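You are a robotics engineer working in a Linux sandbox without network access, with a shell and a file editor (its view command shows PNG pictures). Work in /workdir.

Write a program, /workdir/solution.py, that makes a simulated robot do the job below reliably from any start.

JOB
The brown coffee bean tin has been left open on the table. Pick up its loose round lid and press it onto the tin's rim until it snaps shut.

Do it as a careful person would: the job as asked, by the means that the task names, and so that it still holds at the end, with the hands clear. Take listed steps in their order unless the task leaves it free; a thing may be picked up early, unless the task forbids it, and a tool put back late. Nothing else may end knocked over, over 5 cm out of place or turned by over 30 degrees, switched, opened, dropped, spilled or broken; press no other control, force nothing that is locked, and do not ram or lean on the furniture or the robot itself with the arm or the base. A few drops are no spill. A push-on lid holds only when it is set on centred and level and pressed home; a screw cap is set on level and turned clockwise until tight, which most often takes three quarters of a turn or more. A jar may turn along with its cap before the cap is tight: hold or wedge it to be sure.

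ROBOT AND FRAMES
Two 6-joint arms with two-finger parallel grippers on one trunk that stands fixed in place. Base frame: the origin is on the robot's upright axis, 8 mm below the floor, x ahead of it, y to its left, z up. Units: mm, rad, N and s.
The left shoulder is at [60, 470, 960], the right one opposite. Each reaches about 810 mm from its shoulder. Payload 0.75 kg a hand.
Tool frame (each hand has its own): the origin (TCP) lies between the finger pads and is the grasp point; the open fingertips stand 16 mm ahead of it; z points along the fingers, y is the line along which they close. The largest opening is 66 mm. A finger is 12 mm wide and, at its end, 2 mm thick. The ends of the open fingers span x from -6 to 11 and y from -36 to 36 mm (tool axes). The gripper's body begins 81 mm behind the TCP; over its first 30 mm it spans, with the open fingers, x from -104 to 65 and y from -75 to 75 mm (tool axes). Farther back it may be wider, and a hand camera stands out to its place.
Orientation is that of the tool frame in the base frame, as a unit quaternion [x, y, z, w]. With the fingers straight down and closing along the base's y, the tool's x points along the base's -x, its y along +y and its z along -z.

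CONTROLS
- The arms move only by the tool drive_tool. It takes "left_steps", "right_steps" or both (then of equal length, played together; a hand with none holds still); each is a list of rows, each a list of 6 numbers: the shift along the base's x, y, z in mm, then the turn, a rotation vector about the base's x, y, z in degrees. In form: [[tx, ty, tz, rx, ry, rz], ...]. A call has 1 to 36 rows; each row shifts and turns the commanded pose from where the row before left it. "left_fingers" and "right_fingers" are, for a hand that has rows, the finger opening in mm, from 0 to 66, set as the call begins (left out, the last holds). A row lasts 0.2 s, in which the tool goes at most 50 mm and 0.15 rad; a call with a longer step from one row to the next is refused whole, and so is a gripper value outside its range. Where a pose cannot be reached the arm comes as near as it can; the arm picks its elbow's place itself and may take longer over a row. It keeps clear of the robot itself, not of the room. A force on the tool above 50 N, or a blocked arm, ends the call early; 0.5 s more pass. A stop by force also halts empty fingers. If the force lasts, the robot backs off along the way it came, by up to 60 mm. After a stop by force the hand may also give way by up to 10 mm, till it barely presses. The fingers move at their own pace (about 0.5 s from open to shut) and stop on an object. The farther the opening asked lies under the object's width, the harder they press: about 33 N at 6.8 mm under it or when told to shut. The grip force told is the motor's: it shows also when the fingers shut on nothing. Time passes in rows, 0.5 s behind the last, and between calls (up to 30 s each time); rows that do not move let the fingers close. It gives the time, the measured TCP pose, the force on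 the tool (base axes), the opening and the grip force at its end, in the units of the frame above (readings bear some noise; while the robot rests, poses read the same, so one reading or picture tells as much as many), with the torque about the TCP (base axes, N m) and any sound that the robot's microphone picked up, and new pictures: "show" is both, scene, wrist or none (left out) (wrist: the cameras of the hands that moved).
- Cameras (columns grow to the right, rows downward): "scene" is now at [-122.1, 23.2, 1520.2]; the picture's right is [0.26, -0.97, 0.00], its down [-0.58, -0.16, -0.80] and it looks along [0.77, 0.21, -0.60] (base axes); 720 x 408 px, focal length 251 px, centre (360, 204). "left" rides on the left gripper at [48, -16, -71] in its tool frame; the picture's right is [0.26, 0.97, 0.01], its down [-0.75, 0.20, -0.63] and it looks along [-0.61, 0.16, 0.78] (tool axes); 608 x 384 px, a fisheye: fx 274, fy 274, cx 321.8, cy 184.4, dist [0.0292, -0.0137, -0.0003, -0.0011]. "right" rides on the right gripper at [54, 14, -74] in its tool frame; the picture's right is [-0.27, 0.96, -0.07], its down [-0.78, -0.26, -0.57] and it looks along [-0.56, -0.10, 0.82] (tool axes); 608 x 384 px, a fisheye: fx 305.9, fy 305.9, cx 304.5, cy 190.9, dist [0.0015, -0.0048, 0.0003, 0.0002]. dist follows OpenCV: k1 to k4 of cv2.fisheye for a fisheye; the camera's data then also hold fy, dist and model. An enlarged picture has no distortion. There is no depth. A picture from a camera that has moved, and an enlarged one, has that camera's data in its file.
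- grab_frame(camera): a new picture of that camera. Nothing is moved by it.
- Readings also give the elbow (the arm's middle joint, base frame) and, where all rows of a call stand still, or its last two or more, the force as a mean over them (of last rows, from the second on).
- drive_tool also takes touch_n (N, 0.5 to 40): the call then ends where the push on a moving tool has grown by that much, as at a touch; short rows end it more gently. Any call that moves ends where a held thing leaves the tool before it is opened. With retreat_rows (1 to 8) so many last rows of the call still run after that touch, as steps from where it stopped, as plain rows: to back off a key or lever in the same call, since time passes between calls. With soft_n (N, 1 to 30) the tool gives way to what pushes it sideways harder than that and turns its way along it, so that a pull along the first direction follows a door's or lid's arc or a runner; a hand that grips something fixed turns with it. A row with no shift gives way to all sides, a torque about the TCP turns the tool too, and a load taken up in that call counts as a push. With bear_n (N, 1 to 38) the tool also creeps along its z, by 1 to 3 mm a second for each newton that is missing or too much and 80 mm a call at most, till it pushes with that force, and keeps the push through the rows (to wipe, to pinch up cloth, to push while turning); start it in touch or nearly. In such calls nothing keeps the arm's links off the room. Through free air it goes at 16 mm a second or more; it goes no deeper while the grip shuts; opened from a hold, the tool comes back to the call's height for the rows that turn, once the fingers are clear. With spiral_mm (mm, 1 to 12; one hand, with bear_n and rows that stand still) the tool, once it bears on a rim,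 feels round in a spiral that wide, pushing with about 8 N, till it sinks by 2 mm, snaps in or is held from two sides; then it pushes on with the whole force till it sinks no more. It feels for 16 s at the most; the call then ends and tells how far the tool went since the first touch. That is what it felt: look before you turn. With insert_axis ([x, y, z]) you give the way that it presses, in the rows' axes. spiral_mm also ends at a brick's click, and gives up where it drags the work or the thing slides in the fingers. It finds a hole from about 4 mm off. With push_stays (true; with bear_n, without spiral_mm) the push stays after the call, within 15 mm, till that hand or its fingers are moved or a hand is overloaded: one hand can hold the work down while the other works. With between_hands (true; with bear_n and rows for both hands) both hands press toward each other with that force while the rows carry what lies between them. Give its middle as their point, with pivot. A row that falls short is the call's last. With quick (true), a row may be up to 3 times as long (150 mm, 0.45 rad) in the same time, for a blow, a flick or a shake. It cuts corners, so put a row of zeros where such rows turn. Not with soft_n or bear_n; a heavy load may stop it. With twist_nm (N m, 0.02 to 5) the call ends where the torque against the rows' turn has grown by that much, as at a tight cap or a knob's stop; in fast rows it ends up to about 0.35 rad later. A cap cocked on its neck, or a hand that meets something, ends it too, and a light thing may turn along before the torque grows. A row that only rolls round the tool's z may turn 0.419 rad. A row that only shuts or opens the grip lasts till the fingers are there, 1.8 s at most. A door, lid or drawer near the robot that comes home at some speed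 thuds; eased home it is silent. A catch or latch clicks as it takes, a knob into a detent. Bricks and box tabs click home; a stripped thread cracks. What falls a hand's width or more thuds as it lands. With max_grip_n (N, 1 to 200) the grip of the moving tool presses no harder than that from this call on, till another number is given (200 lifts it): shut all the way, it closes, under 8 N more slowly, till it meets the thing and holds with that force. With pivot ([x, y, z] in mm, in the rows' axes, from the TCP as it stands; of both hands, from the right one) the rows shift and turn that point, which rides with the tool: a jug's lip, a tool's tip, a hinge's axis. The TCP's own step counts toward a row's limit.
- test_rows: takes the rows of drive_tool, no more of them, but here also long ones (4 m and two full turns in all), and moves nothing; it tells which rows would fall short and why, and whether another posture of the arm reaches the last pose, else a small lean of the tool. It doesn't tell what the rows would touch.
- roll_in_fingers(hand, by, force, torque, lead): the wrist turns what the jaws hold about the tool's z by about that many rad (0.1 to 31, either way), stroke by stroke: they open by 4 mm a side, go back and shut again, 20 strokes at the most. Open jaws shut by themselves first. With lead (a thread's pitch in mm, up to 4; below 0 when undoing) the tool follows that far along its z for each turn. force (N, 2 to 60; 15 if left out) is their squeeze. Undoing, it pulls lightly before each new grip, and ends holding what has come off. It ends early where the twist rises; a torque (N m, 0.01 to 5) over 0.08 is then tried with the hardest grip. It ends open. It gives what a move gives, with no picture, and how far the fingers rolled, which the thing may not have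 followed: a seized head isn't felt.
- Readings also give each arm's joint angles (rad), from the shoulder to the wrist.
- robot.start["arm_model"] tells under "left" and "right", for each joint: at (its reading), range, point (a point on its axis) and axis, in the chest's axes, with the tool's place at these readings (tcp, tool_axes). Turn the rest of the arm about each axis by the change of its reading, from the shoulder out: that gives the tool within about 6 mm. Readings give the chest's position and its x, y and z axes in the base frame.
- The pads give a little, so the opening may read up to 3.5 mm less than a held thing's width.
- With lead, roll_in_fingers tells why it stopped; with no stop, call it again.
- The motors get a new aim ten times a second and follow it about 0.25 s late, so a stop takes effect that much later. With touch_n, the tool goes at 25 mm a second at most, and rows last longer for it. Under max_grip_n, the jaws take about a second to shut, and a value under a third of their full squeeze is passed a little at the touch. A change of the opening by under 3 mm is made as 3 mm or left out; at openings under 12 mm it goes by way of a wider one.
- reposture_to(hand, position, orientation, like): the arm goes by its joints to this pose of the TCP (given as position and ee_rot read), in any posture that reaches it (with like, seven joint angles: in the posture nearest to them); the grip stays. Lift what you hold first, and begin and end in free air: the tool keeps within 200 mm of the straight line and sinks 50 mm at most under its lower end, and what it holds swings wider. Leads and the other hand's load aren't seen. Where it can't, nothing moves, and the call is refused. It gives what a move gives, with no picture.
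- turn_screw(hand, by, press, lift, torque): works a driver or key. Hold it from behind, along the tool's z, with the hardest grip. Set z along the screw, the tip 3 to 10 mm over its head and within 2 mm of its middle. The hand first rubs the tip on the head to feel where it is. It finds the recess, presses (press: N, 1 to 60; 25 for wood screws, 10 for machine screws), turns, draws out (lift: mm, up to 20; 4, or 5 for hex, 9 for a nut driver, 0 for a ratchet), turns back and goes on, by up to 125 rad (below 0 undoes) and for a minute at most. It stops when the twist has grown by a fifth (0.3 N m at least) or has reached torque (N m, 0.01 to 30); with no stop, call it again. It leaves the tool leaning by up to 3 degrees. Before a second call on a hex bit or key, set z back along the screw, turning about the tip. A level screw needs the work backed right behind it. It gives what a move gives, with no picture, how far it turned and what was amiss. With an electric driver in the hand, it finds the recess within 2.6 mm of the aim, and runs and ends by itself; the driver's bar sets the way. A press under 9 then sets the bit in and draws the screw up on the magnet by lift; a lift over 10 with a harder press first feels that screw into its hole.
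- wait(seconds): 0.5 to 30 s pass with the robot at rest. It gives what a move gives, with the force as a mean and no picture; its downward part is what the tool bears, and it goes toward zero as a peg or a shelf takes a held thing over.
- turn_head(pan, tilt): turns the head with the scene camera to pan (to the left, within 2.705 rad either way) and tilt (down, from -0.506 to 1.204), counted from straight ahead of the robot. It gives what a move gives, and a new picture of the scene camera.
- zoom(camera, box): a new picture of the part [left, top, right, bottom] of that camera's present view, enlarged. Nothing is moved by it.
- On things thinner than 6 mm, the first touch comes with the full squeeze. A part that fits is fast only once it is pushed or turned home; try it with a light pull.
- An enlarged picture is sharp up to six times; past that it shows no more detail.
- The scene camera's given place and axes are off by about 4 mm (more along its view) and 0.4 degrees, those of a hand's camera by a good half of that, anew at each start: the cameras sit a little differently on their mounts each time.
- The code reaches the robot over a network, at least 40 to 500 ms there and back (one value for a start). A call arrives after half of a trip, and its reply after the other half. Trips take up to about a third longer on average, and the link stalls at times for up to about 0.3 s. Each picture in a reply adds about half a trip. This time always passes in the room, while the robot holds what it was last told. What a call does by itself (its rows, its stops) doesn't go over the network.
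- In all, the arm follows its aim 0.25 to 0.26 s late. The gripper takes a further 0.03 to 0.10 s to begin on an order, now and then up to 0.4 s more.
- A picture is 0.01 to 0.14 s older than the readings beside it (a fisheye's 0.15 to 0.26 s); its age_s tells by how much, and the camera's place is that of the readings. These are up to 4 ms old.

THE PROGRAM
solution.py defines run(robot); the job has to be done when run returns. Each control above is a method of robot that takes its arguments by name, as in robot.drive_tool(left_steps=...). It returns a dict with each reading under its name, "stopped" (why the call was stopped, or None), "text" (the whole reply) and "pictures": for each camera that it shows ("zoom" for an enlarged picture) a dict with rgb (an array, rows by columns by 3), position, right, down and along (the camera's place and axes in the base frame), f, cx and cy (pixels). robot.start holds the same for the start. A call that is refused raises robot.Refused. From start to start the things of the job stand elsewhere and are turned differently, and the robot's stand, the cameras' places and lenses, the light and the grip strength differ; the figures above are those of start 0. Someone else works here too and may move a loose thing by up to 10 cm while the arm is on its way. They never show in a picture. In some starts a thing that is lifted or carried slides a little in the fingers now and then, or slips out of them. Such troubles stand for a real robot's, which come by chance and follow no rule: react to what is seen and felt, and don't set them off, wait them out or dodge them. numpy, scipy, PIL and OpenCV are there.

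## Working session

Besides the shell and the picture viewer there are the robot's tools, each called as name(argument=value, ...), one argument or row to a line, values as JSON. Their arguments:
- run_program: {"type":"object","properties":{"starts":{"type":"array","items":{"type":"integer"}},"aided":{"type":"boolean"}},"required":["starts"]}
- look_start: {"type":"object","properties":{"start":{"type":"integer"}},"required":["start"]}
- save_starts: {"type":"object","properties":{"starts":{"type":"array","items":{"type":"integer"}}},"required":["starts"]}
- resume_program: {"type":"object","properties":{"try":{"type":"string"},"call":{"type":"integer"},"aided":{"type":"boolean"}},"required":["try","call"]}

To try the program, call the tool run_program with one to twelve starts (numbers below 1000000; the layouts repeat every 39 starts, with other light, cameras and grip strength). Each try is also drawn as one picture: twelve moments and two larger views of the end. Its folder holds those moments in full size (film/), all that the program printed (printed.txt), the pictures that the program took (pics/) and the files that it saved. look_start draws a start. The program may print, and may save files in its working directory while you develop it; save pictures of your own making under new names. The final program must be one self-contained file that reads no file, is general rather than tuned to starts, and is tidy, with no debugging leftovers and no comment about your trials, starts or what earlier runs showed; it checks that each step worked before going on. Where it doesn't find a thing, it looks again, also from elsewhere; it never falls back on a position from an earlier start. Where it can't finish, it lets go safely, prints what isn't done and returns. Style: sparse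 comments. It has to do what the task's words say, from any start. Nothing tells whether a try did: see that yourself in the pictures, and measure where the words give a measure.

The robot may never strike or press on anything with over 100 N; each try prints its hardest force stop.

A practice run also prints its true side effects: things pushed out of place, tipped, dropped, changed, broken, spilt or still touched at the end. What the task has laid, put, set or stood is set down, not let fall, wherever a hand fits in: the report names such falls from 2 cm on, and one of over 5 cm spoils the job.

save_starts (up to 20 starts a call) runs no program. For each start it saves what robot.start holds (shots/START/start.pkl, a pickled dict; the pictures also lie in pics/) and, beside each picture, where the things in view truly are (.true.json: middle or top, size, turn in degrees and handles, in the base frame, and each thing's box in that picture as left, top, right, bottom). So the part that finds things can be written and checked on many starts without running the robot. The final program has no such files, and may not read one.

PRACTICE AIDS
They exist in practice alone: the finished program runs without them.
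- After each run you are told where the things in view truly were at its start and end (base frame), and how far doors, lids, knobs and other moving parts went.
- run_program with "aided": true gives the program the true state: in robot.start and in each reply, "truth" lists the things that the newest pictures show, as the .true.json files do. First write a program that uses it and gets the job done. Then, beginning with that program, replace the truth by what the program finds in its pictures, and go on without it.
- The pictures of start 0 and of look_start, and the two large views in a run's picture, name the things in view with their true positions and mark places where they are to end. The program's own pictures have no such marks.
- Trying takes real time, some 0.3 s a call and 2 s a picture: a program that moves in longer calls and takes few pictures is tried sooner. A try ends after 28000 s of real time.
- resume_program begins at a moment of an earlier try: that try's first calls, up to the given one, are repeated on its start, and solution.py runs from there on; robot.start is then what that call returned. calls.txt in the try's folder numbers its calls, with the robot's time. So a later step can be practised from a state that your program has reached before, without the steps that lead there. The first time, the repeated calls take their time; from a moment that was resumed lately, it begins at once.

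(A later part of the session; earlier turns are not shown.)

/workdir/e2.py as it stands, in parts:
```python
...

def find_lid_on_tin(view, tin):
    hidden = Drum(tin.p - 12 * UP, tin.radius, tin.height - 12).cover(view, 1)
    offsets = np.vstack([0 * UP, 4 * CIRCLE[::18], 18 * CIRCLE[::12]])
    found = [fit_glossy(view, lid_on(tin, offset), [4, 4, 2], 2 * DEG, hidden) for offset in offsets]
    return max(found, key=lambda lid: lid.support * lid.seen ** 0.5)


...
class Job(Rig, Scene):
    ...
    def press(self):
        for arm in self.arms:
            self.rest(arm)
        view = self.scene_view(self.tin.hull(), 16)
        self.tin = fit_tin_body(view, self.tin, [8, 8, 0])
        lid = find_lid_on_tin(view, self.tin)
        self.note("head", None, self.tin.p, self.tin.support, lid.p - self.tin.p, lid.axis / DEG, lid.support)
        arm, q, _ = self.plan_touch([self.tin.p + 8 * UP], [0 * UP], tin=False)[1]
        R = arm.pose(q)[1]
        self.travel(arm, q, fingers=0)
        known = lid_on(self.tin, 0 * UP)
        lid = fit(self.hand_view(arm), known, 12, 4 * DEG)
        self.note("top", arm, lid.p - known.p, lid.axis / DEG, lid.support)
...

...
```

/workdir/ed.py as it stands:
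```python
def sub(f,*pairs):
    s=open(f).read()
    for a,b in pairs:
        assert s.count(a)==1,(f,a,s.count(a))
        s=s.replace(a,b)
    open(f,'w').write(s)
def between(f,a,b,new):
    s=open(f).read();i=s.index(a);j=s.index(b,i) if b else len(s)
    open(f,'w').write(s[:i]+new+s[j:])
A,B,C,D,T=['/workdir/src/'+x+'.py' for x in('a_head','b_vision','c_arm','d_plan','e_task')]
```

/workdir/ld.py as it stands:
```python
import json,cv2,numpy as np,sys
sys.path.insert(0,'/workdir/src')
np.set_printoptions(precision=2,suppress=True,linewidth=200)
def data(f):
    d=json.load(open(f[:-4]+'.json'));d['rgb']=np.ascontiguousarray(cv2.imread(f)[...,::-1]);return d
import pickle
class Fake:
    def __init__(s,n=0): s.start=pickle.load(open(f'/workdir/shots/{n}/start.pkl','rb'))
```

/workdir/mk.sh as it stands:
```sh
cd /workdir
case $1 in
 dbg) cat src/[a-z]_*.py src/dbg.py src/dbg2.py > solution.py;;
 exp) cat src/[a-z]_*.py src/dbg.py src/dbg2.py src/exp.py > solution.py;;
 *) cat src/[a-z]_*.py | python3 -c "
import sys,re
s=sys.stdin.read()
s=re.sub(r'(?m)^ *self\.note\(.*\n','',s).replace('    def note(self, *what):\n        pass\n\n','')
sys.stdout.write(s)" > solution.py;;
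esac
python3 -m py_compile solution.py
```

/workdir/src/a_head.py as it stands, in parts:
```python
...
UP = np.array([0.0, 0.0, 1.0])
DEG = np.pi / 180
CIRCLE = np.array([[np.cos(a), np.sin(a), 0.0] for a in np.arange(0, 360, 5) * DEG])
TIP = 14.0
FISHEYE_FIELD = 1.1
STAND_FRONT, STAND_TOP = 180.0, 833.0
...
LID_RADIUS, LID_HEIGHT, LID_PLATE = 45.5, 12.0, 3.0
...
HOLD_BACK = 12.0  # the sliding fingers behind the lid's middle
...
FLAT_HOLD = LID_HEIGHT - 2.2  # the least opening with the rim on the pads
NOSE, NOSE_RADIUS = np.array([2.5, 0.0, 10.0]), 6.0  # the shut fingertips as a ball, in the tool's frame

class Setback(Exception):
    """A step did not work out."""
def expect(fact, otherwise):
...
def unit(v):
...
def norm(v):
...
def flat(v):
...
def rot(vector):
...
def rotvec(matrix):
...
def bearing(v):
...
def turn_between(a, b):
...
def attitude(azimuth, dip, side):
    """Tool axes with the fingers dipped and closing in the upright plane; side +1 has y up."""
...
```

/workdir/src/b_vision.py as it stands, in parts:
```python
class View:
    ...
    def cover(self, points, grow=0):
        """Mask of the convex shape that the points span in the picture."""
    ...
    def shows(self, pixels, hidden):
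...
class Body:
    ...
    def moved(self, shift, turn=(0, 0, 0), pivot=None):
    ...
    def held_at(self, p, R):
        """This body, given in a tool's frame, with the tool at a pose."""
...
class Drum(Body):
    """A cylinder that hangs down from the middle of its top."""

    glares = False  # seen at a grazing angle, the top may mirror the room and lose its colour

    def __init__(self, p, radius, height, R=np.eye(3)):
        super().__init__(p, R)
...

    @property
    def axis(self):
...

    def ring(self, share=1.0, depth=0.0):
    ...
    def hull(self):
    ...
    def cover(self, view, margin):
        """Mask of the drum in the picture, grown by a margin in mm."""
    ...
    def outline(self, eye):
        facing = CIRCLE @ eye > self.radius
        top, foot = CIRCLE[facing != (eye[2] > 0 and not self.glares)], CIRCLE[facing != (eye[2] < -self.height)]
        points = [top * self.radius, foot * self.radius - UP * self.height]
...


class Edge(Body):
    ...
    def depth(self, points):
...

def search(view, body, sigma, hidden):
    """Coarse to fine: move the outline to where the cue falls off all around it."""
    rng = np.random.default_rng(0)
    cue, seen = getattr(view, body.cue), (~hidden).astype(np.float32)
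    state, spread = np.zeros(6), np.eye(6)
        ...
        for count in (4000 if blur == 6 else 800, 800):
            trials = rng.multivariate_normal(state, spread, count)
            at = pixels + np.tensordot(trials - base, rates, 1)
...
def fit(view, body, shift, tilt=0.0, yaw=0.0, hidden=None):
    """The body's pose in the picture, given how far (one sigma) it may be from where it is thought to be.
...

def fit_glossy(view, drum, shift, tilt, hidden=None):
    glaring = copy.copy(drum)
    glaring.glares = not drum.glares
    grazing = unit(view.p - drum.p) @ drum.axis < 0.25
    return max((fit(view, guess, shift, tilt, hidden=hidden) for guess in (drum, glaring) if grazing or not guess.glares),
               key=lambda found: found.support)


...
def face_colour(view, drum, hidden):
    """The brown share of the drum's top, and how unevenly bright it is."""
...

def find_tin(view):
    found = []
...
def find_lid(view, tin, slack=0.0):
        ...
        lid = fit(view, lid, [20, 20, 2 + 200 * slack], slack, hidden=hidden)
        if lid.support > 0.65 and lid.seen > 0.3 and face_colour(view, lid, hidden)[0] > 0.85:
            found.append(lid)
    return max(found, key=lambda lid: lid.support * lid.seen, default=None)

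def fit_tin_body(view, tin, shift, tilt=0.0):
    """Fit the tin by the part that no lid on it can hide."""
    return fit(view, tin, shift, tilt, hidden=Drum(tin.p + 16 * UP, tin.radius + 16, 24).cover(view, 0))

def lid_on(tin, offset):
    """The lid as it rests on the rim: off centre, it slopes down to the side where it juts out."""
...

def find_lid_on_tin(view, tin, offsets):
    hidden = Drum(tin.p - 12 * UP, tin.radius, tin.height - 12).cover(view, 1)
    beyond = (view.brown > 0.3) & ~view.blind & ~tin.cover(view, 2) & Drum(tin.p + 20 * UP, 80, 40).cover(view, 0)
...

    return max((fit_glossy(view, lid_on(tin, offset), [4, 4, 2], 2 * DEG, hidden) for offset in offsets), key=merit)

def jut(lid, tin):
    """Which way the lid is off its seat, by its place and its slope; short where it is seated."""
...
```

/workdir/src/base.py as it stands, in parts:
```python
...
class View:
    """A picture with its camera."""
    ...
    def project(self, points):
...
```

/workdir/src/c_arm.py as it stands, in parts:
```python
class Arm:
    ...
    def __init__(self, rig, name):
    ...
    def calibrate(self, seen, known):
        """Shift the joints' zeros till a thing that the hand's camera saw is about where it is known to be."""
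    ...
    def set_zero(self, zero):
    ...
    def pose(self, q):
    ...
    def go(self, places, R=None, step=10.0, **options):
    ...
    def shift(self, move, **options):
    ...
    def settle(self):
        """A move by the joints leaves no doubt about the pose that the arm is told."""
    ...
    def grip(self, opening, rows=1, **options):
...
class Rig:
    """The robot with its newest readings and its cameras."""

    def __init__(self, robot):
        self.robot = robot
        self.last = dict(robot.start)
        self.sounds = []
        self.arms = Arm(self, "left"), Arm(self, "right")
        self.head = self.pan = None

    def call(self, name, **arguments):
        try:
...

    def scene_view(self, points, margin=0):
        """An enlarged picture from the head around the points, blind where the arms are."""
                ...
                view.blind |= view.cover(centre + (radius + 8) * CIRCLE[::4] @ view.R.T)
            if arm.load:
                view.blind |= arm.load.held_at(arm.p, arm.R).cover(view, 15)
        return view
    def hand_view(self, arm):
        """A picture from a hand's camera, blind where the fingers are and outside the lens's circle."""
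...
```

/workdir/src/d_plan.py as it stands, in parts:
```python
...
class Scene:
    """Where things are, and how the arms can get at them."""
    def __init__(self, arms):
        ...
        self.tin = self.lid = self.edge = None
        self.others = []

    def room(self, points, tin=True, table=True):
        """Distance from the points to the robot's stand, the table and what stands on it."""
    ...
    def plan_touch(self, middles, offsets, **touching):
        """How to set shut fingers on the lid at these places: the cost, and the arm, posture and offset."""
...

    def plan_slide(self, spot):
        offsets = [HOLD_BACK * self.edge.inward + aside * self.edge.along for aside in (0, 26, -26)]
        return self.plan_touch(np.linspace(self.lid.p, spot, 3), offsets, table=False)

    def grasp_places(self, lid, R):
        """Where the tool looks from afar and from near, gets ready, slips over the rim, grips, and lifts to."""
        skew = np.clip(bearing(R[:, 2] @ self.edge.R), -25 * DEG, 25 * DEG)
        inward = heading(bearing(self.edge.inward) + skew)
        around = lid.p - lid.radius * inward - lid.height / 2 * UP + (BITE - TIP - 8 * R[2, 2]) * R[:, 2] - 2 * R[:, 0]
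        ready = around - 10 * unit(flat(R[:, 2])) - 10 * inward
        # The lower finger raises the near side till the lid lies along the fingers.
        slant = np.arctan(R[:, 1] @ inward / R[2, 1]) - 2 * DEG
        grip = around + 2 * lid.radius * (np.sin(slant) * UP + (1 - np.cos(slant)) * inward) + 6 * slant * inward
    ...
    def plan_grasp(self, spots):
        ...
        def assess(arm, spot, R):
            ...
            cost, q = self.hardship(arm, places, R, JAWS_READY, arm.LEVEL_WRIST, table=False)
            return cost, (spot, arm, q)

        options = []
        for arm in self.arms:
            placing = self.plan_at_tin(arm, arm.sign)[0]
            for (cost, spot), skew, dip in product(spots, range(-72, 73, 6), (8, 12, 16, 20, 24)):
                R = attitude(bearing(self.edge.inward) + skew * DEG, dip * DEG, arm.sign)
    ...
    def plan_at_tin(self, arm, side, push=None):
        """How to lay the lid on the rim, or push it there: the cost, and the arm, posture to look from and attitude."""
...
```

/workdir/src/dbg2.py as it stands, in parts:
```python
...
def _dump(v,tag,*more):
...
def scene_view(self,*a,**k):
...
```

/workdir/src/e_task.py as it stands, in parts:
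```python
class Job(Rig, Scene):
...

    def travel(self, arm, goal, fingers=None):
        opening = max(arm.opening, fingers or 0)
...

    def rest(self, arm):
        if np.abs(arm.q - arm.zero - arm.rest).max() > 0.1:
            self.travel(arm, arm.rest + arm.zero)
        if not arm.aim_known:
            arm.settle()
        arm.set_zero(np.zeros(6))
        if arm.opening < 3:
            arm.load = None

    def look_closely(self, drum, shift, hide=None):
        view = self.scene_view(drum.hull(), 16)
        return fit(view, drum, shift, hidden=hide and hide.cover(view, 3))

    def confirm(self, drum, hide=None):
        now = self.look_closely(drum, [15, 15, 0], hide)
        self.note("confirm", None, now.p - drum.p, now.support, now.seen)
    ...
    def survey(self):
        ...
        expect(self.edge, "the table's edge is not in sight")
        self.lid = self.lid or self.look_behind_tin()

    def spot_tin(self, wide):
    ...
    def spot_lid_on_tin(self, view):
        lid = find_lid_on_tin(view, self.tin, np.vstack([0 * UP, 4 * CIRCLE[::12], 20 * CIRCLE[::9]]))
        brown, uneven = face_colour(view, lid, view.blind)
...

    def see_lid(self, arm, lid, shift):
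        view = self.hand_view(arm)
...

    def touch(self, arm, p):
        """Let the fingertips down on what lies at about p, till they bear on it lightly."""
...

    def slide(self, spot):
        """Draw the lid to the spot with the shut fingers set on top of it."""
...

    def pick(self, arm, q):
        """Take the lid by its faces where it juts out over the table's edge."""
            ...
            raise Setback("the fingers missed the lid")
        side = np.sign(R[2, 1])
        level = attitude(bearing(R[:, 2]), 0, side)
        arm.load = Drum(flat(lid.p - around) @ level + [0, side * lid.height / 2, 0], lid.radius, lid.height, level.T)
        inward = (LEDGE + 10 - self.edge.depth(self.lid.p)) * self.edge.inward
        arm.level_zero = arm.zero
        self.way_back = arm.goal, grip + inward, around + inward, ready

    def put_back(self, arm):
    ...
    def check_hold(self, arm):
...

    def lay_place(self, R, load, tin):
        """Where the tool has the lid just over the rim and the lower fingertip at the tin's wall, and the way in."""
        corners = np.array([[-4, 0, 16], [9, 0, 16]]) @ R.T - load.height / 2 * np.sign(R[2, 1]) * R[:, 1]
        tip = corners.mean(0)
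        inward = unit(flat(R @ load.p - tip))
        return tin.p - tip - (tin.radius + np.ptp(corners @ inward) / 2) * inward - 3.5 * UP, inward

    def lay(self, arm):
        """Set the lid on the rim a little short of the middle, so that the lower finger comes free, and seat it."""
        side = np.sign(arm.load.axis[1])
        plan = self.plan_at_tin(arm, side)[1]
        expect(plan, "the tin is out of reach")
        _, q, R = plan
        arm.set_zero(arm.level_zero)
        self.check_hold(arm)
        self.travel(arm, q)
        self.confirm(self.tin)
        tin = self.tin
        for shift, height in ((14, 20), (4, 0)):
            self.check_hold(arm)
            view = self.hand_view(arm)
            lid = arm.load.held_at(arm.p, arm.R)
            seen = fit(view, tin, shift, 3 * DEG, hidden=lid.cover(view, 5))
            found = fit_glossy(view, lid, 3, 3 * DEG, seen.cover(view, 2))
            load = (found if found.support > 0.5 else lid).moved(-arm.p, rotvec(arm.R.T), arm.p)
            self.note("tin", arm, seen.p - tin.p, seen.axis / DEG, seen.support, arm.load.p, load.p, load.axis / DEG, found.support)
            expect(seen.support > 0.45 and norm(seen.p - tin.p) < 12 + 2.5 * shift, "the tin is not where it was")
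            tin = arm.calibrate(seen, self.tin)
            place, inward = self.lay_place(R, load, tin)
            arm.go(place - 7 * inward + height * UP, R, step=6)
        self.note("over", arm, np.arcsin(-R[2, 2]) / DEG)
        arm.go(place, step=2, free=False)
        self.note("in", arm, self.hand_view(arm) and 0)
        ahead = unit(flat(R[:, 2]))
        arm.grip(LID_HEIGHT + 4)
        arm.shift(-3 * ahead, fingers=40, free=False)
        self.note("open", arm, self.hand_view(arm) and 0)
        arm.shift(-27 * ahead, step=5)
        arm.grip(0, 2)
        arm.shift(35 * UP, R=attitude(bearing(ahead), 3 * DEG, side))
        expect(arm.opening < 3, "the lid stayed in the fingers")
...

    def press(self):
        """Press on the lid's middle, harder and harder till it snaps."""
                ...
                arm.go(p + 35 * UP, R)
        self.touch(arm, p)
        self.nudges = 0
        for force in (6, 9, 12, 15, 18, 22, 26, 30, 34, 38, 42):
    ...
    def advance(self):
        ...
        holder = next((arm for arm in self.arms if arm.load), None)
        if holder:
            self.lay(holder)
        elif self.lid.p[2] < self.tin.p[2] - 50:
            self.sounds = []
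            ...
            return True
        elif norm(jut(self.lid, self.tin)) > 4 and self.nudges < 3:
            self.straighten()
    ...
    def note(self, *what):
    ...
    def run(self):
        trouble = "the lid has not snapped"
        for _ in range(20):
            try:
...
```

View /workdir/pics/v.png

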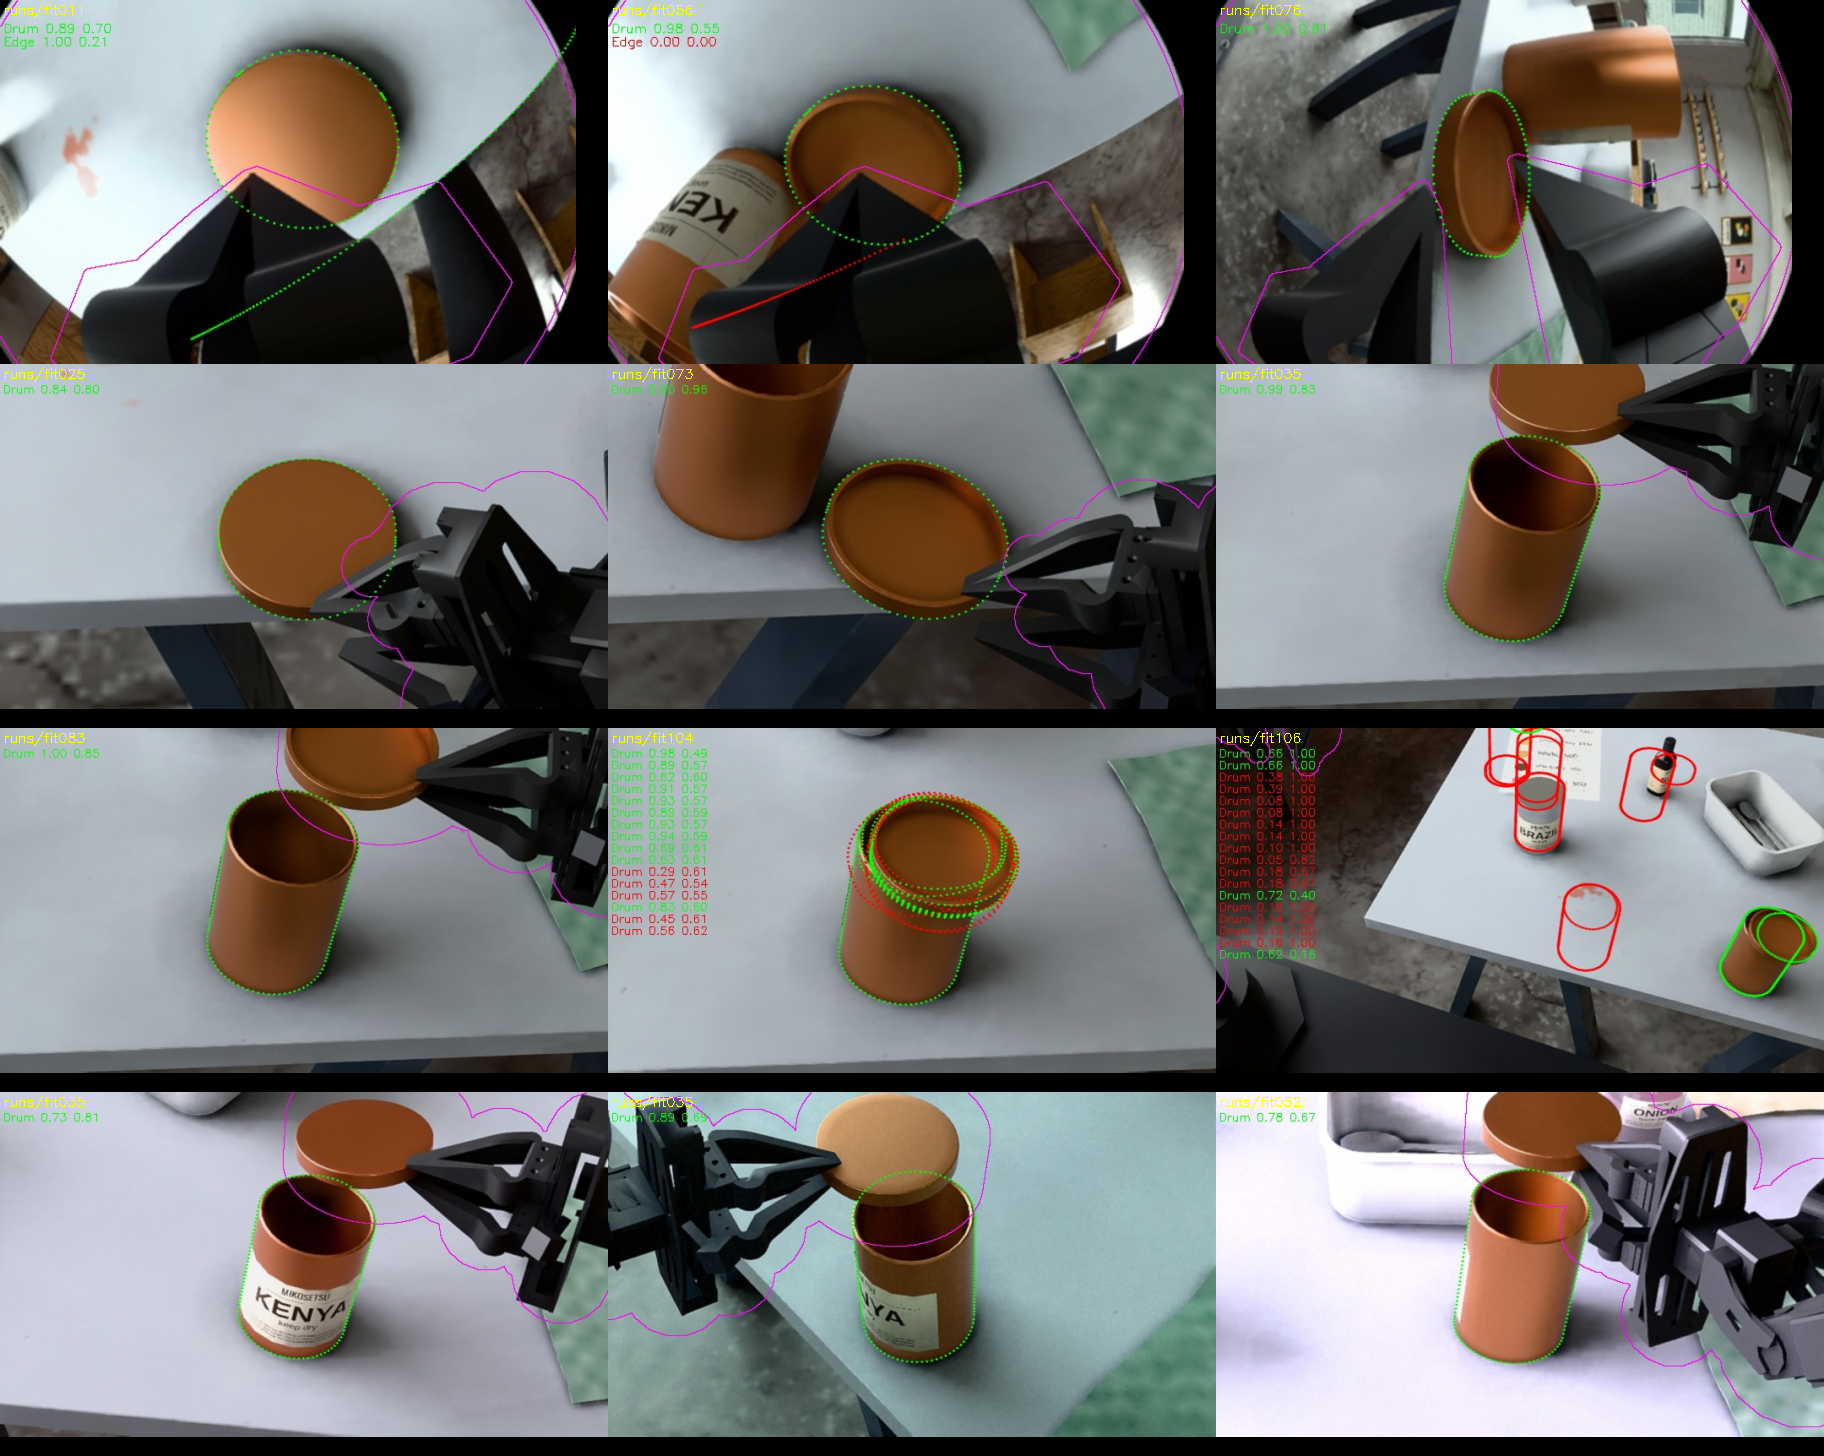

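```bash
cd /workdir && cat >> lib.py <<'EOF'
def undump(f):
    d,tr,more=pickle.load(open(f,'rb'))
    v=View.__new__(View);v.__dict__.update(d);v.rgb=cv2.imdecode(d['rgb'],1).astype('f4')
    v.blind=np.unpackbits(d['blind'])[:v.size.prod()].reshape(v.size[::-1])>0
    return v,tr,more
EOF
cat > t8.py <<'EOF'
from lib import *
import re
def hollow(view,lid):
    far=CIRCLE@unit(flat(lid.p-view.p))>0.5
    soft=cv2.GaussianBlur(view.light,(0,0),1.5)
    a,b,c=(np.log(pick(soft,view.project(lid.ring(s,d)[far]))+.02) for s,d in((0.92,6),(0.8,10),(0.58,10)))
    return np.abs(a-b).mean(),np.abs(a-2*b+c).mean()
for d in sorted(glob.glob('runs/02[3678]_start*')):
    for l in open(d+'/log.txt'):
        m=re.match(r'#(\d+) confirm',l)
        if not m: continue
        v,tr,(tin,lid,edge)=undump(d+'/head%03d.pkl'%int(m[1]))
        if lid is None or 'lid' not in tr or tr['lid']['centre'][2]>750: continue
        lid=fit(v,Drum(lid[0],45.5,12),[5,5,0])
        print(d,m[1],tr['lid']['tilt'],np.round(hollow(v,lid),3),np.round(face_colour(v,lid,v.blind),2))
EOF
python3 t8.py
```

```text
runs/023_start0 25 0 [0.01 0.01] [0.99 0.07]
runs/023_start1 25 0 [0.01 0.01] [1.   0.06]
runs/023_start15 25 0 [0.03 0.01] [1. 0.]
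runs/023_start36 25 0 [0.01 0.01] [1.   0.03]
runs/023_start36 60 0 [0.01 0.01] [1.   0.03]
runs/026_start15 25 0 [0.03 0.01] [1. 0.]
runs/026_start15 61 0 [0.03 0.01] [1.   0.01]
runs/026_start2 25 0 [0.02 0.01] [1.   0.05]
runs/026_start36 25 0 [0.01 0.01] [1.   0.03]
runs/026_start4 25 0 [0.01 0.01] [1.   0.03]
runs/027_start0 25 0 [0.01 0.01] [0.99 0.07]
runs/027_start1 25 0 [0.01 0.01] [1.   0.07]
runs/027_start15 26 0 [0.03 0.01] [1. 0.]
runs/027_start15 51 0 [0.03 0.01] [1. 0.]
runs/027_start36 25 0 [0.01 0.01] [1.   0.03]
runs/028_start2 25 0 [0.02 0.01] [0.99 0.03]
runs/028_start21 42 0 [0.02 0.02] [1.  0.1]
runs/028_start36 25 0 [0.01 0.01] [1.   0.03]
runs/028_start4 25 0 [0.01 0.01] [0.99 0.04]
runs/028_start4 73 180 [0.6  0.49] [0.99 0.28]
runs/028_start5 25 0 [0.01 0.02] [1.   0.05]
runs/028_start6 26 0 [0.01 0.01] [1.   0.04]
runs/028_start7 25 0 [0.02 0.02] [1.   0.07]
runs/028_start8 26 0 [0.01 0.01] [1.   0.07]
runs/028_start9 25 0 [0.01 0.01] [1.   0.08]
```

```bash
cd /workdir && cat > /tmp/e.py <<'EOF'
import sys; sys.path.insert(0,'/workdir')
from ed import *
sub(B,("def search(view, body, sigma, hidden):","def search(view, body, sigma, hidden):"),
 ("    rng = np.random.default_rng(0)\n",""),("trials = rng.multi","trials = RANDOM.multi"),
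 ('''def fit_glossy(view, drum, shift, tilt, hidden=None):
    glaring = copy.copy(drum)
    glaring.glares = not drum.glares
    grazing = unit(view.p - drum.p) @ drum.axis < 0.25
    return max((fit(view, guess, shift, tilt, hidden=hidden) for guess in (drum, glaring) if grazing or not guess.glares),
               key=lambda found: found.support)
''','''def best_fit(view, body, shift, tilt=0.0, hidden=None):
    """The search can settle on a wrong outline, so it is repeated from the guess and from the best so far."""
    best = fit(view, body, shift, tilt, hidden=hidden)
    for again in range(4):
        if best.support < 0.95:
            found = fit(view, body if again % 2 else best, shift, tilt, hidden=hidden)
            best = max(best, found, key=lambda pose: pose.support)
    return best
'''),
 ("    glares = False  # seen at a grazing angle, the top may mirror the room and lose its colour\n\n",""),
 ("(eye[2] > 0 and not self.glares)","(eye[2] > 0)"),
 ('''def find_tin(view):''','''def shows_hollow(view, lid, hidden):
    """Upside down, a lid shows its inner wall, in another shade than its floor."""
    far = CIRCLE @ unit(flat(lid.p - view.p)) > 0.5
    wall, floor = view.project(lid.ring(0.92, 6)[far]), view.project(lid.ring(0.8, 10)[far])
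    shade = np.log(cv2.GaussianBlur(view.light, (0, 0), 1.5) + 0.02)
    steps = np.abs(pick(shade, wall) - pick(shade, floor))[view.shows(wall, hidden) & view.shows(floor, hidden)]
    return steps.sum() > 0.12 * len(steps)


def find_tin(view):'''),
 ("        if lid.support > 0.65 and lid.seen > 0.3 and face_colour(view, lid, hidden)[0] > 0.85:\n",
  "        clear = lid.seen > 0.3 and lid.support > 0.85 - 0.2 * lid.seen\n        if clear and norm(lid.p[:2]) < 850 and face_colour(view, lid, hidden)[0] > 0.85:\n"),
 ("fit_glossy(view, lid_on(tin, offset), [4, 4, 2], 2 * DEG, hidden) for offset in offsets), key=merit)","fit(view, lid_on(tin, offset), [4, 4, 2], 2 * DEG, hidden=hidden) for offset in offsets), key=merit)"),
 ("def find_lid_on_tin(view, tin, offsets):\n","def find_lid_on_tin(view, tin):\n    offsets = np.vstack([0 * UP, 4 * CIRCLE[::12], 18 * CIRCLE[::9]])\n"),
 ("def fit_tin_body(view, tin, shift, tilt=0.0):","def fit_tin_body(view, tin, shift, tilt=0.0):"),
 ("    return fit(view, tin, shift, tilt, hidden=Drum(tin.p + 16","    return best_fit(view, tin, shift, tilt, hidden=Drum(tin.p + 16"))
sub(A,("TIP = 14.0\n","RANDOM = np.random.default_rng(0)\nTIP = 14.0\n"))
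sub(C,("    def scene_view(self, points, margin=0):","    def scene_view(self, points, margin=0, hide_loads=True):"),
 ("            if arm.load:\n                view.blind","            if arm.load and hide_loads:\n                view.blind"))
between(D,"    def plan_slide(","    def grasp_places(",'''    def plan_slide(self, spot):
        """The cost of sliding the lid, and the arm, posture and offset; the offset is None for a push from behind."""
        offsets = [HOLD_BACK * self.edge.inward + aside * self.edge.along for aside in (0, 26, -26)]
        way = np.linspace(self.lid.p, spot, 3)
        cost, plan = self.plan_touch(way, offsets, table=False)
        if not self.slippery:
            return cost, plan
        behind = way - (self.lid.radius + 20) * unit(spot - self.lid.p) - 5 * UP
        pushing, push = self.plan_touch([way[0], *behind], [0 * UP], table=False)
        return (pushing, (*push[:2], None)) if push else (cost + 200, plan)

''')
sub(D,("        self.others = []\n","        self.others = []\n        self.slippery = self.upturned = False\n"),
 ("            placing = self.plan_at_tin(arm, arm.sign)[0]\n","            placing = self.plan_at_tin(arm, -arm.sign if self.upturned else arm.sign)[0]\n"),
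 ("            return cost, (spot, arm, q)\n","            lifted = spot + flat(places[5] - places[3])\n            return cost + 5 * max(0, self.lid.radius + 15 - self.room(lifted[None], table=False)[0]), (spot, arm, q)\n"))

between(T,"    def __init__(self, robot):\n        Rig","    def travel(",'''    def __init__(self, robot):
        Rig.__init__(self, robot)
        Scene.__init__(self, self.arms)
        self.deeper = 0.0
        self.regrips = self.lays = self.nudges = 0
        self.way_back = None

''')
between(T,"    def rest(","    def look_closely(",'''    def rest(self, arm):
        """Take the arm out of the way; with the lid in hand, only straight up."""
        if arm.load:
            arm.grip(0, 3)
        if arm.opening < 3:
            arm.load = None
        if arm.load:
            arm.go(np.r_[arm.p[:2], self.tin.p[2] + 120], free=arm.aim_known)
        elif np.abs(arm.q - arm.zero - arm.rest).max() > 0.1:
            self.travel(arm, arm.rest + arm.zero)
        if not arm.aim_known:
            arm.settle()
        arm.set_zero(arm.level_zero if arm.load else np.zeros(6))

''')
sub(T,("find_lid_on_tin(view, self.tin, np.vstack([0 * UP, 4 * CIRCLE[::12], 20 * CIRCLE[::9]]))","find_lid_on_tin(view, self.tin)"))
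between(T,"    def see_lid(","    def touch(",'''    def sight(self, arm, what, guess, shift, find):
        """Find a thing with the hand's camera, from farther off if need be. Gives the picture too."""
        for least, move in ((0.65, None), (0.6, 15 * UP - 20 * arm.R[:, 2]), (0.45, 10 * UP - 15 * arm.R[:, 0])):
            if move is not None:
                arm.shift(move)
            view = self.hand_view(arm)
            found = find(view)
            self.note("sight", arm, what, shift, found.p - guess.p, found.axis / DEG, found.support, found.seen)
            if found.support > least and found.seen > 0.25 and norm(found.p - guess.p) < 12 + 2.5 * shift:
                return view, found
        raise Setback(f"the {what} is not where it was")

    def see_lid(self, arm, lid, shift):
        return self.sight(arm, "lid", lid, shift, lambda view: best_fit(view, lid, shift, 3 * DEG, self.tin.cover(view, 5)))

    def see_open_tin(self, arm, tin, shift):
        def find(view):
            return best_fit(view, tin, shift, 3 * DEG, arm.load.held_at(arm.p, arm.R).cover(view, 5))

        self.check_hold(arm)
        return arm.calibrate(self.sight(arm, "tin", tin, shift, find)[1], self.tin)

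    def see_covered_tin(self, arm, tin, shift):
        def find(view):
            return fit_tin_body(view, best_fit(view, tin, shift, 3 * DEG) if shift > 5 else tin, 5, 2 * DEG)

        return arm.calibrate(self.sight(arm, "tin", tin, shift, find)[1], self.tin)

    def see_top(self, arm, lid, shift):
        return arm.calibrate(self.sight(arm, "lid", lid, shift, lambda view: best_fit(view, lid, shift, 3 * DEG))[1], self.lid)

''')
between(T,"    def slide(","    def pick(",'''    def drag(self, arm, p, move):
        """Draw the lid along with the fingertips set on top of it."""
        self.touch(arm, p)
        self.note("touch", arm, arm.p - p)
        end = arm.p + move
        arm.go(arm.p, push=-5 * UP)
        arm.go(end, step=4, push=2 * unit(move) - 5 * UP)
        arm.go(arm.p + 8 * UP, step=3, free=False)

    def shove(self, arm, lid, move):
        """Push the lid along with the fingertips behind its rim."""
        p = lid.p - (lid.radius + NOSE_RADIUS + 4) * unit(move) - arm.R @ NOSE - 1.5 * UP
        ready = p - 10 * unit(move)
        arm.go([ready + 30 * UP, ready], step=6)
        self.note("shove", arm)
        arm.go(p + move, step=4)
        arm.shift(15 * UP - 6 * unit(move), step=5)

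    def slide(self, spot):
        """Move the lid over the table to the spot, or a stroke nearer to it."""
        arm, q, offset = self.plan_slide(spot)[1]
        R = arm.pose(q)[1]
        self.travel(arm, q, fingers=0)
        lid = arm.calibrate(self.see_lid(arm, self.lid, 14)[1], self.lid)
        on_top = (0 if offset is None else offset) - TIP * R[:, 2]
        arm.go(lid.p + on_top + 40 * UP, R)
        view, lid = self.see_lid(arm, lid, 4)
        guess = self.edge.moved(lid.p - self.lid.p).moved(0, turn_between(UP, lid.axis), lid.p)
        edge = fit(view, guess, [8, 8, 0], yaw=2 * DEG, hidden=lid.cover(view, 3) | self.tin.cover(view, 5))
        self.note("slide", arm, edge.depth(lid.p), self.edge.depth(self.lid.p), edge.support, spot - self.lid.p, arm.zero / DEG, np.arcsin(-R[2, 2]) / DEG)
        if edge.support < 0.5 or guess.depth(lid.p) > 110:
            edge = guess
        move = flat(spot - self.lid.p) - (edge.depth(lid.p) - self.edge.depth(self.lid.p)) * self.edge.inward
        if offset is None:
            move *= min(1, 60 / norm(move))
            self.shove(arm, lid, move)
        else:
            move -= 45 * unit(move) * (norm(move) > 130)
            self.drag(arm, lid.p + on_top, move)
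        arm.go(lid.p + move + on_top + 40 * UP)
        try:
            slid = self.see_lid(arm, lid.moved(move), 6)[1]
        except Setback:
            self.slippery = True
            raise
        self.slippery |= norm(flat(lid.p + move - slid.p)) > 5 + 0.25 * norm(move)
        self.note("after", arm, edge.depth(slid.p))
        self.rest(arm)
        now = self.look_closely(self.lid.moved(move), [8, 8, 1], self.tin)
        error = self.edge.depth(now.p) - edge.depth(slid.p)
        if now.support > 0.6 and abs(error) < 10:
            self.edge = self.edge.moved(error * self.edge.inward)

''')
sub(T,('''        side = np.sign(R[2, 1])
        level = attitude(bearing(R[:, 2]), 0, side)
        arm.load = Drum(flat(lid.p - around) @ level + [0, side * lid.height / 2, 0], lid.radius, lid.height, level.T)
''','''        level = attitude(bearing(R[:, 2]), 0, np.sign(R[2, 1]))
        held = level.T @ rot([np.pi * self.upturned, 0, 0])
        arm.load = Drum(flat(lid.p - around) @ level + lid.height / 2 * held[:, 2], lid.radius, lid.height, held)
'''),("arm.level_zero = arm.zero\n        self.way_back","arm.level_zero, self.lays = arm.zero, 0\n        self.way_back"))
between(T,"    def lay_place(","    def press(",'''    def lay_place(self, R, load, tin):
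        """Where the tool has the lid just over the rim and the lower fingertip at the tin's wall, and the way in."""
        corners = np.array([[-4, 0, 16], [9, 0, 16]]) @ R.T - load.height / 2 * np.sign(R[2, 1]) * R[:, 1]
        tip = corners.mean(0)
        inward = unit(flat(R @ load.p - tip))
        return tin.p - tip - (tin.radius + np.ptp(corners @ inward) / 2) * inward - 3.5 * UP, inward

    def aim_lid(self, arm, R, tin):
        """The same, set right by where the head sees the held lid over the tin: it can swivel in the fingers."""
        p, held = arm.p + self.tin.p - tin.p, arm.R
        guess = arm.load.held_at(p, held)
        view = self.scene_view(np.vstack([self.tin.hull(), guess.ring(1.5)]), 10, hide_loads=False)
        lid = best_fit(view, guess, [7, 7, 1], 3 * DEG, self.tin.cover(view, 2))
        self.note("head", arm, lid.p - guess.p, (lid.axis - guess.axis) / DEG, lid.support, lid.seen)
        expect(lid.support > 0.5 or lid.seen < 0.2, "the lid has shifted in the fingers")
        if lid.seen < 0.2:
            return self.lay_place(R, arm.load, tin)
        pad, ray = p + TIP * held[:, 2] + lid.height / 2 * guess.axis, unit(lid.p - view.p)
        lid = lid.moved((pad - lid.p) @ lid.axis / (ray @ lid.axis) * ray)
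        load = lid.moved(-p, rotvec(held.T), p)
        place, inward = self.lay_place(R, load, tin)
        short = (tin.p - place - R @ load.p) @ inward
        self.note("aim", arm, guess.p - 6 * guess.axis - self.tin.p, lid.p - 6 * lid.axis - self.tin.p, arm.load.p, load.p, short)
        return place + np.clip((short - LAY_SHORT) / 2, -3, 3) * inward, inward

    def ease(self, arm):
        """Where the rim holds the hand up, stop bearing on it."""
        goal = arm.pose(arm.goal)[0]
        if arm.p[2] > goal[2] + 2.5:
            self.note("ease", arm)
            arm.go(np.r_[goal[:2], arm.p[2] + 1.5], step=2, free=False)

    def lay(self, arm):
        """Set the lid on the rim a little short of the middle, so that the lower finger comes free, and seat it."""
        self.lays += 1
        side = np.sign(arm.load.axis[1])
        plan = self.plan_at_tin(arm, side)[1]
        expect(plan, "the tin is out of reach")
        _, q, R = plan
        ahead = unit(flat(R[:, 2]))
        self.check_hold(arm)
        self.travel(arm, q)
        self.confirm(self.tin)
        tin = self.see_open_tin(arm, self.tin, 14)
        arm.go(tin.p - (tin.radius + 26) * ahead - 5 * R[:, 0] + 42 * UP, R)
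        tin = self.see_open_tin(arm, tin, 4)
        place, inward = self.lay_place(R, arm.load, tin)
        arm.go(place - 7 * inward + 16 * UP, R, step=6)
        self.check_hold(arm)
        place, inward = self.aim_lid(arm, R, tin)
        arm.go([place - 7 * inward + 12 * UP, place - 7 * inward], step=3, free=False)
        self.note("over", arm, np.arcsin(-R[2, 2]) / DEG, inward * 10)
        self.ease(arm)
        arm.shift(7 * inward, step=2, free=False)
        self.note("in", arm)
        self.ease(arm)
        arm.grip(LID_HEIGHT + 6)
        arm.shift(-3 * ahead, fingers=40, free=False)
        self.note("open", arm)
        arm.shift(-27 * ahead, step=5)
        arm.grip(0, 3)
        expect(arm.opening < 3, "the lid stayed in the fingers")
        arm.load, self.nudges = None, 0
        if side == arm.sign:
            arm.level_zero = arm.zero
        arm.shift(-10 * ahead, R=attitude(bearing(ahead), 3 * DEG, side))
        self.seat(arm, tin.p - self.tin.p)

    def seat(self, arm, drift):
        """Push the side of the lid that juts out toward the tin, till the lid drops over the rim.

        The drift is how far from the head's figures the arm finds things here.
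        """
        for overrun in (3, 5.5, 8):
            view = self.scene_view(self.tin.hull(), 16)
            tin = fit_tin_body(view, self.tin, [5, 5, 0])
            expect(tin.support > 0.4, "the tin is not where it was")
            self.tin = tin
            lid = self.spot_lid_on_tin(view)
            expect(lid, "the lid is not on the tin")
            out = unit(jut(lid, tin))
            if norm(jut(lid, tin)) < SEATED or out @ arm.R[:, 2] > -0.2:
                return
            # The fingertips follow the skirt, which rises as the lid nears its seat.
            reach = max(norm(flat(lid.p - tin.p)), 10) + 12
            way = [tin.p + drift + (lid.radius + NOSE_RADIUS + gap) * out - low * UP - arm.R @ NOSE
                   for gap, low in ((reach, 0.45 * reach + 2), (15, 8.5), (-overrun, 4.5))]
            arm.go([way[0] + 8 * out, way[0]], step=8)
            arm.go(way[1:], step=2.5, free=False)
            self.note("pushed", arm, overrun, jut(lid, tin))
            arm.go([way[-1] + 15 * out, way[-1] + 15 * out - 25 * arm.R[:, 2]], step=7)

    def straighten(self):
        self.nudges += 1
        out = unit(jut(self.lid, self.tin))
        plan = min((self.plan_at_tin(arm, arm.sign, -out) for arm in self.arms), key=lambda found: found[0])[1]
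        expect(plan, "the lid's low side is out of reach")
        arm, q, R = plan
        arm.set_zero(arm.level_zero)
        self.travel(arm, q, fingers=0)
        self.note("straighten", arm)
        tin = self.see_covered_tin(arm, self.tin, 14)
        beside = -(tin.radius + 55) * unit(flat(R[:, 2]))
        arm.go(tin.p + beside + 35 * UP, R)
        tin = self.see_covered_tin(arm, tin, 5)
        arm.go(tin.p + beside)
        self.seat(arm, tin.p - self.tin.p)

''')
between(T,"        lid = self.lid\n        for shift in (14, 4):","        self.touch(arm, p)\n        self.nudges",'''        offset = flat(self.tin.p - self.lid.p) / 2 - TIP * R[:, 2] - 2 * R[:, 0]
        lid = self.see_top(arm, self.lid, 14)
        arm.go(lid.p + offset + 35 * UP, R)
        p = self.see_top(arm, lid, 4).p + offset
''')
sub(T,('''        if holder:
            self.lay(holder)
''','''        if holder and self.lays < 3:
            self.lay(holder)
        elif holder:
            self.put_back(holder)
'''),
 ('''            self.sounds = []
''','''            view = self.scene_view(self.lid.hull(), 16)
            self.sounds, self.upturned = [], shows_hollow(view, self.lid, view.blind | self.tin.cover(view, 3))
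'''),("self.tin)) > 4 and","self.tin)) > SEATED and"),("range(20)","range(30)"))
sub(A,("NOSE, NOSE","LAY_SHORT = 7.0  # the lid's middle short of the tin's as it is let go\nSEATED = 4.0  # the most jut of a lid that lies on its seat\nNOSE, NOSE"))
open('/workdir/src/dbg2.py','a').write('''_bf=best_fit
def best_fit(view,body,shift,tilt=0.0,hidden=None):
    r=_bf(view,body,shift,tilt,hidden)
    if view.dist is not None and body.height>50 or view.dist is None and body.height<50:
        _dump(view,'tin' if body.height>50 else 'held',body,r)
    return r
''')
EOF
python3 /tmp/e.py && sh mk.sh dbg
```

```text
(no output)
```

run_program(
  starts=[2,3,4,5,10,11],
  aided=true,
)

```text
start 2: the program ran to its end; ended at 140 s after 74 calls; force stops 0; side effects: none; picture: runs/029_start2/film.png
truly, at the start (base frame, mm): kenya bean tin middle [504.0, -212.0, 787.0], turned -99.0 degrees; lid middle [491.0, -17.0, 735.0], turned -79.0 degrees; table wiping cloth middle [531.0, -522.0, 730.0], its own corners [[418.0, -411.0, 730.0], [418.0, -629.0, 730.0], [638.0, -629.0, 730.0], [638.0, -411.0, 730.0]], 100% lying open; lid middle [729.0, 161.0, 842.0], turned -108.0 degrees
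truly, at the end (base frame, mm): kenya bean tin middle [509.0, -208.0, 787.0], turned -95.0 degrees; lid middle [509.0, -208.0, 842.0], turned -62.0 degrees; table wiping cloth middle [531.0, -522.0, 730.0], its own corners [[418.0, -411.0, 730.0], [418.0, -629.0, 730.0], [638.0, -629.0, 730.0], [638.0, -411.0, 730.0]], 100% lying open
The lid has snapped shut on the tin.

start 3: the program ran to its end; ended at 241 s after 105 calls; force stops 0; side effects: none; picture: runs/029_start3/film.png
truly, at the start (base frame, mm): kenya bean tin middle [474.0, -205.0, 778.0], turned -78.0 degrees; lid middle [502.0, -32.0, 726.0], turned -129.0 degrees; table wiping cloth middle [540.0, -541.0, 720.0], its own corners [[425.0, -431.0, 721.0], [427.0, -648.0, 721.0], [647.0, -648.0, 721.0], [645.0, -430.0, 721.0]], 100% lying open; lid middle [669.0, 194.0, 833.0], turned -88.0 degrees; brazil bean tin middle [669.0, 194.0, 778.0], turned -88.0 degrees
truly, at the end (base frame, mm): kenya bean tin middle [482.0, -199.0, 778.0], turned -78.0 degrees; lid middle [482.0, -199.0, 833.0], turned -124.0 degrees; table wiping cloth middle [540.0, -541.0, 720.0], its own corners [[425.0, -431.0, 721.0], [427.0, -648.0, 721.0], [647.0, -648.0, 721.0], [645.0, -430.0, 721.0]], 100% lying open
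The lid has snapped shut on the tin.

start 4: the program ran to its end; ended at 148 s after 83 calls; force stops 0; side effects: none; picture: runs/029_start4/film.png
truly, at the start (base frame, mm): kenya bean tin middle [442.0, -218.0, 777.0], turned 72.0 degrees; lid middle [433.0, -19.0, 725.0], turned -92.0 degrees; table wiping cloth middle [554.0, -503.0, 720.0], its own corners [[425.0, -410.0, 720.0], [458.0, -626.0, 720.0], [676.0, -593.0, 720.0], [643.0, -378.0, 720.0]], 100% lying open; lid middle [628.0, 216.0, 832.0], turned -69.0 degrees
truly, at the end (base frame, mm): kenya bean tin middle [450.0, -212.0, 777.0], turned 75.0 degrees; lid middle [450.0, -212.0, 832.0], turned -79.0 degrees; table wiping cloth middle [554.0, -503.0, 720.0], its own corners [[425.0, -410.0, 720.0], [458.0, -626.0, 720.0], [676.0, -593.0, 720.0], [643.0, -378.0, 720.0]], 100% lying open
The lid has snapped shut on the tin.

start 5: the program ran to its end; ended at 148 s after 73 calls; force stops 0; side effects: none; picture: runs/029_start5/film.png
truly, at the start (base frame, mm): kenya bean tin middle [558.0, -135.0, 776.0], turned 118.0 degrees; lid middle [430.0, 80.0, 724.0], turned -128.0 degrees; lid middle [657.0, 311.0, 831.0], turned -67.0 degrees
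truly, at the end (base frame, mm): kenya bean tin middle [566.0, -135.0, 776.0], turned 121.0 degrees
The lid has snapped shut on the tin.

start 10: the program ran to its end; ended at 151 s after 75 calls; force stops 0; side effects: none; picture: runs/029_start10/film.png
truly, at the start (base frame, mm): kenya bean tin middle [556.0, -215.0, 776.0], turned -33.0 degrees; lid middle [517.0, 34.0, 724.0], turned -93.0 degrees; lid middle [661.0, 206.0, 831.0], turned -30.0 degrees; brazil bean tin middle [661.0, 206.0, 776.0], turned -30.0 degrees; table wiping cloth middle [646.0, -451.0, 718.0], its own corners [[515.0, -362.0, 719.0], [554.0, -576.0, 719.0], [771.0, -537.0, 719.0], [731.0, -323.0, 719.0]], 100% lying open
truly, at the end (base frame, mm): kenya bean tin middle [563.0, -211.0, 776.0], turned -33.0 degrees; lid middle [563.0, -211.0, 831.0], turned -116.0 degrees
The lid has snapped shut on the tin.

start 11: the program ran to its end; ended at 140 s after 73 calls; force stops 0; side effects: none; picture: runs/029_start11/film.png
truly, at the start (base frame, mm): kenya bean tin middle [542.0, -214.0, 781.0], turned -99.0 degrees; lid middle [482.0, 98.0, 729.0], turned -141.0 degrees; table wiping cloth middle [586.0, -404.0, 724.0], its own corners [[458.0, -310.0, 724.0], [489.0, -526.0, 724.0], [707.0, -496.0, 724.0], [676.0, -280.0, 724.0]], 100% lying open; lid middle [632.0, 231.0, 836.0], turned -35.0 degrees; brazil bean tin middle [632.0, 231.0, 781.0], turned -35.0 degrees
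truly, at the end (base frame, mm): kenya bean tin middle [551.0, -215.0, 781.0], turned -96.0 degrees; lid middle [551.0, -215.0, 836.0], turned 176.0 degrees
The lid has snapped shut on the tin.
```

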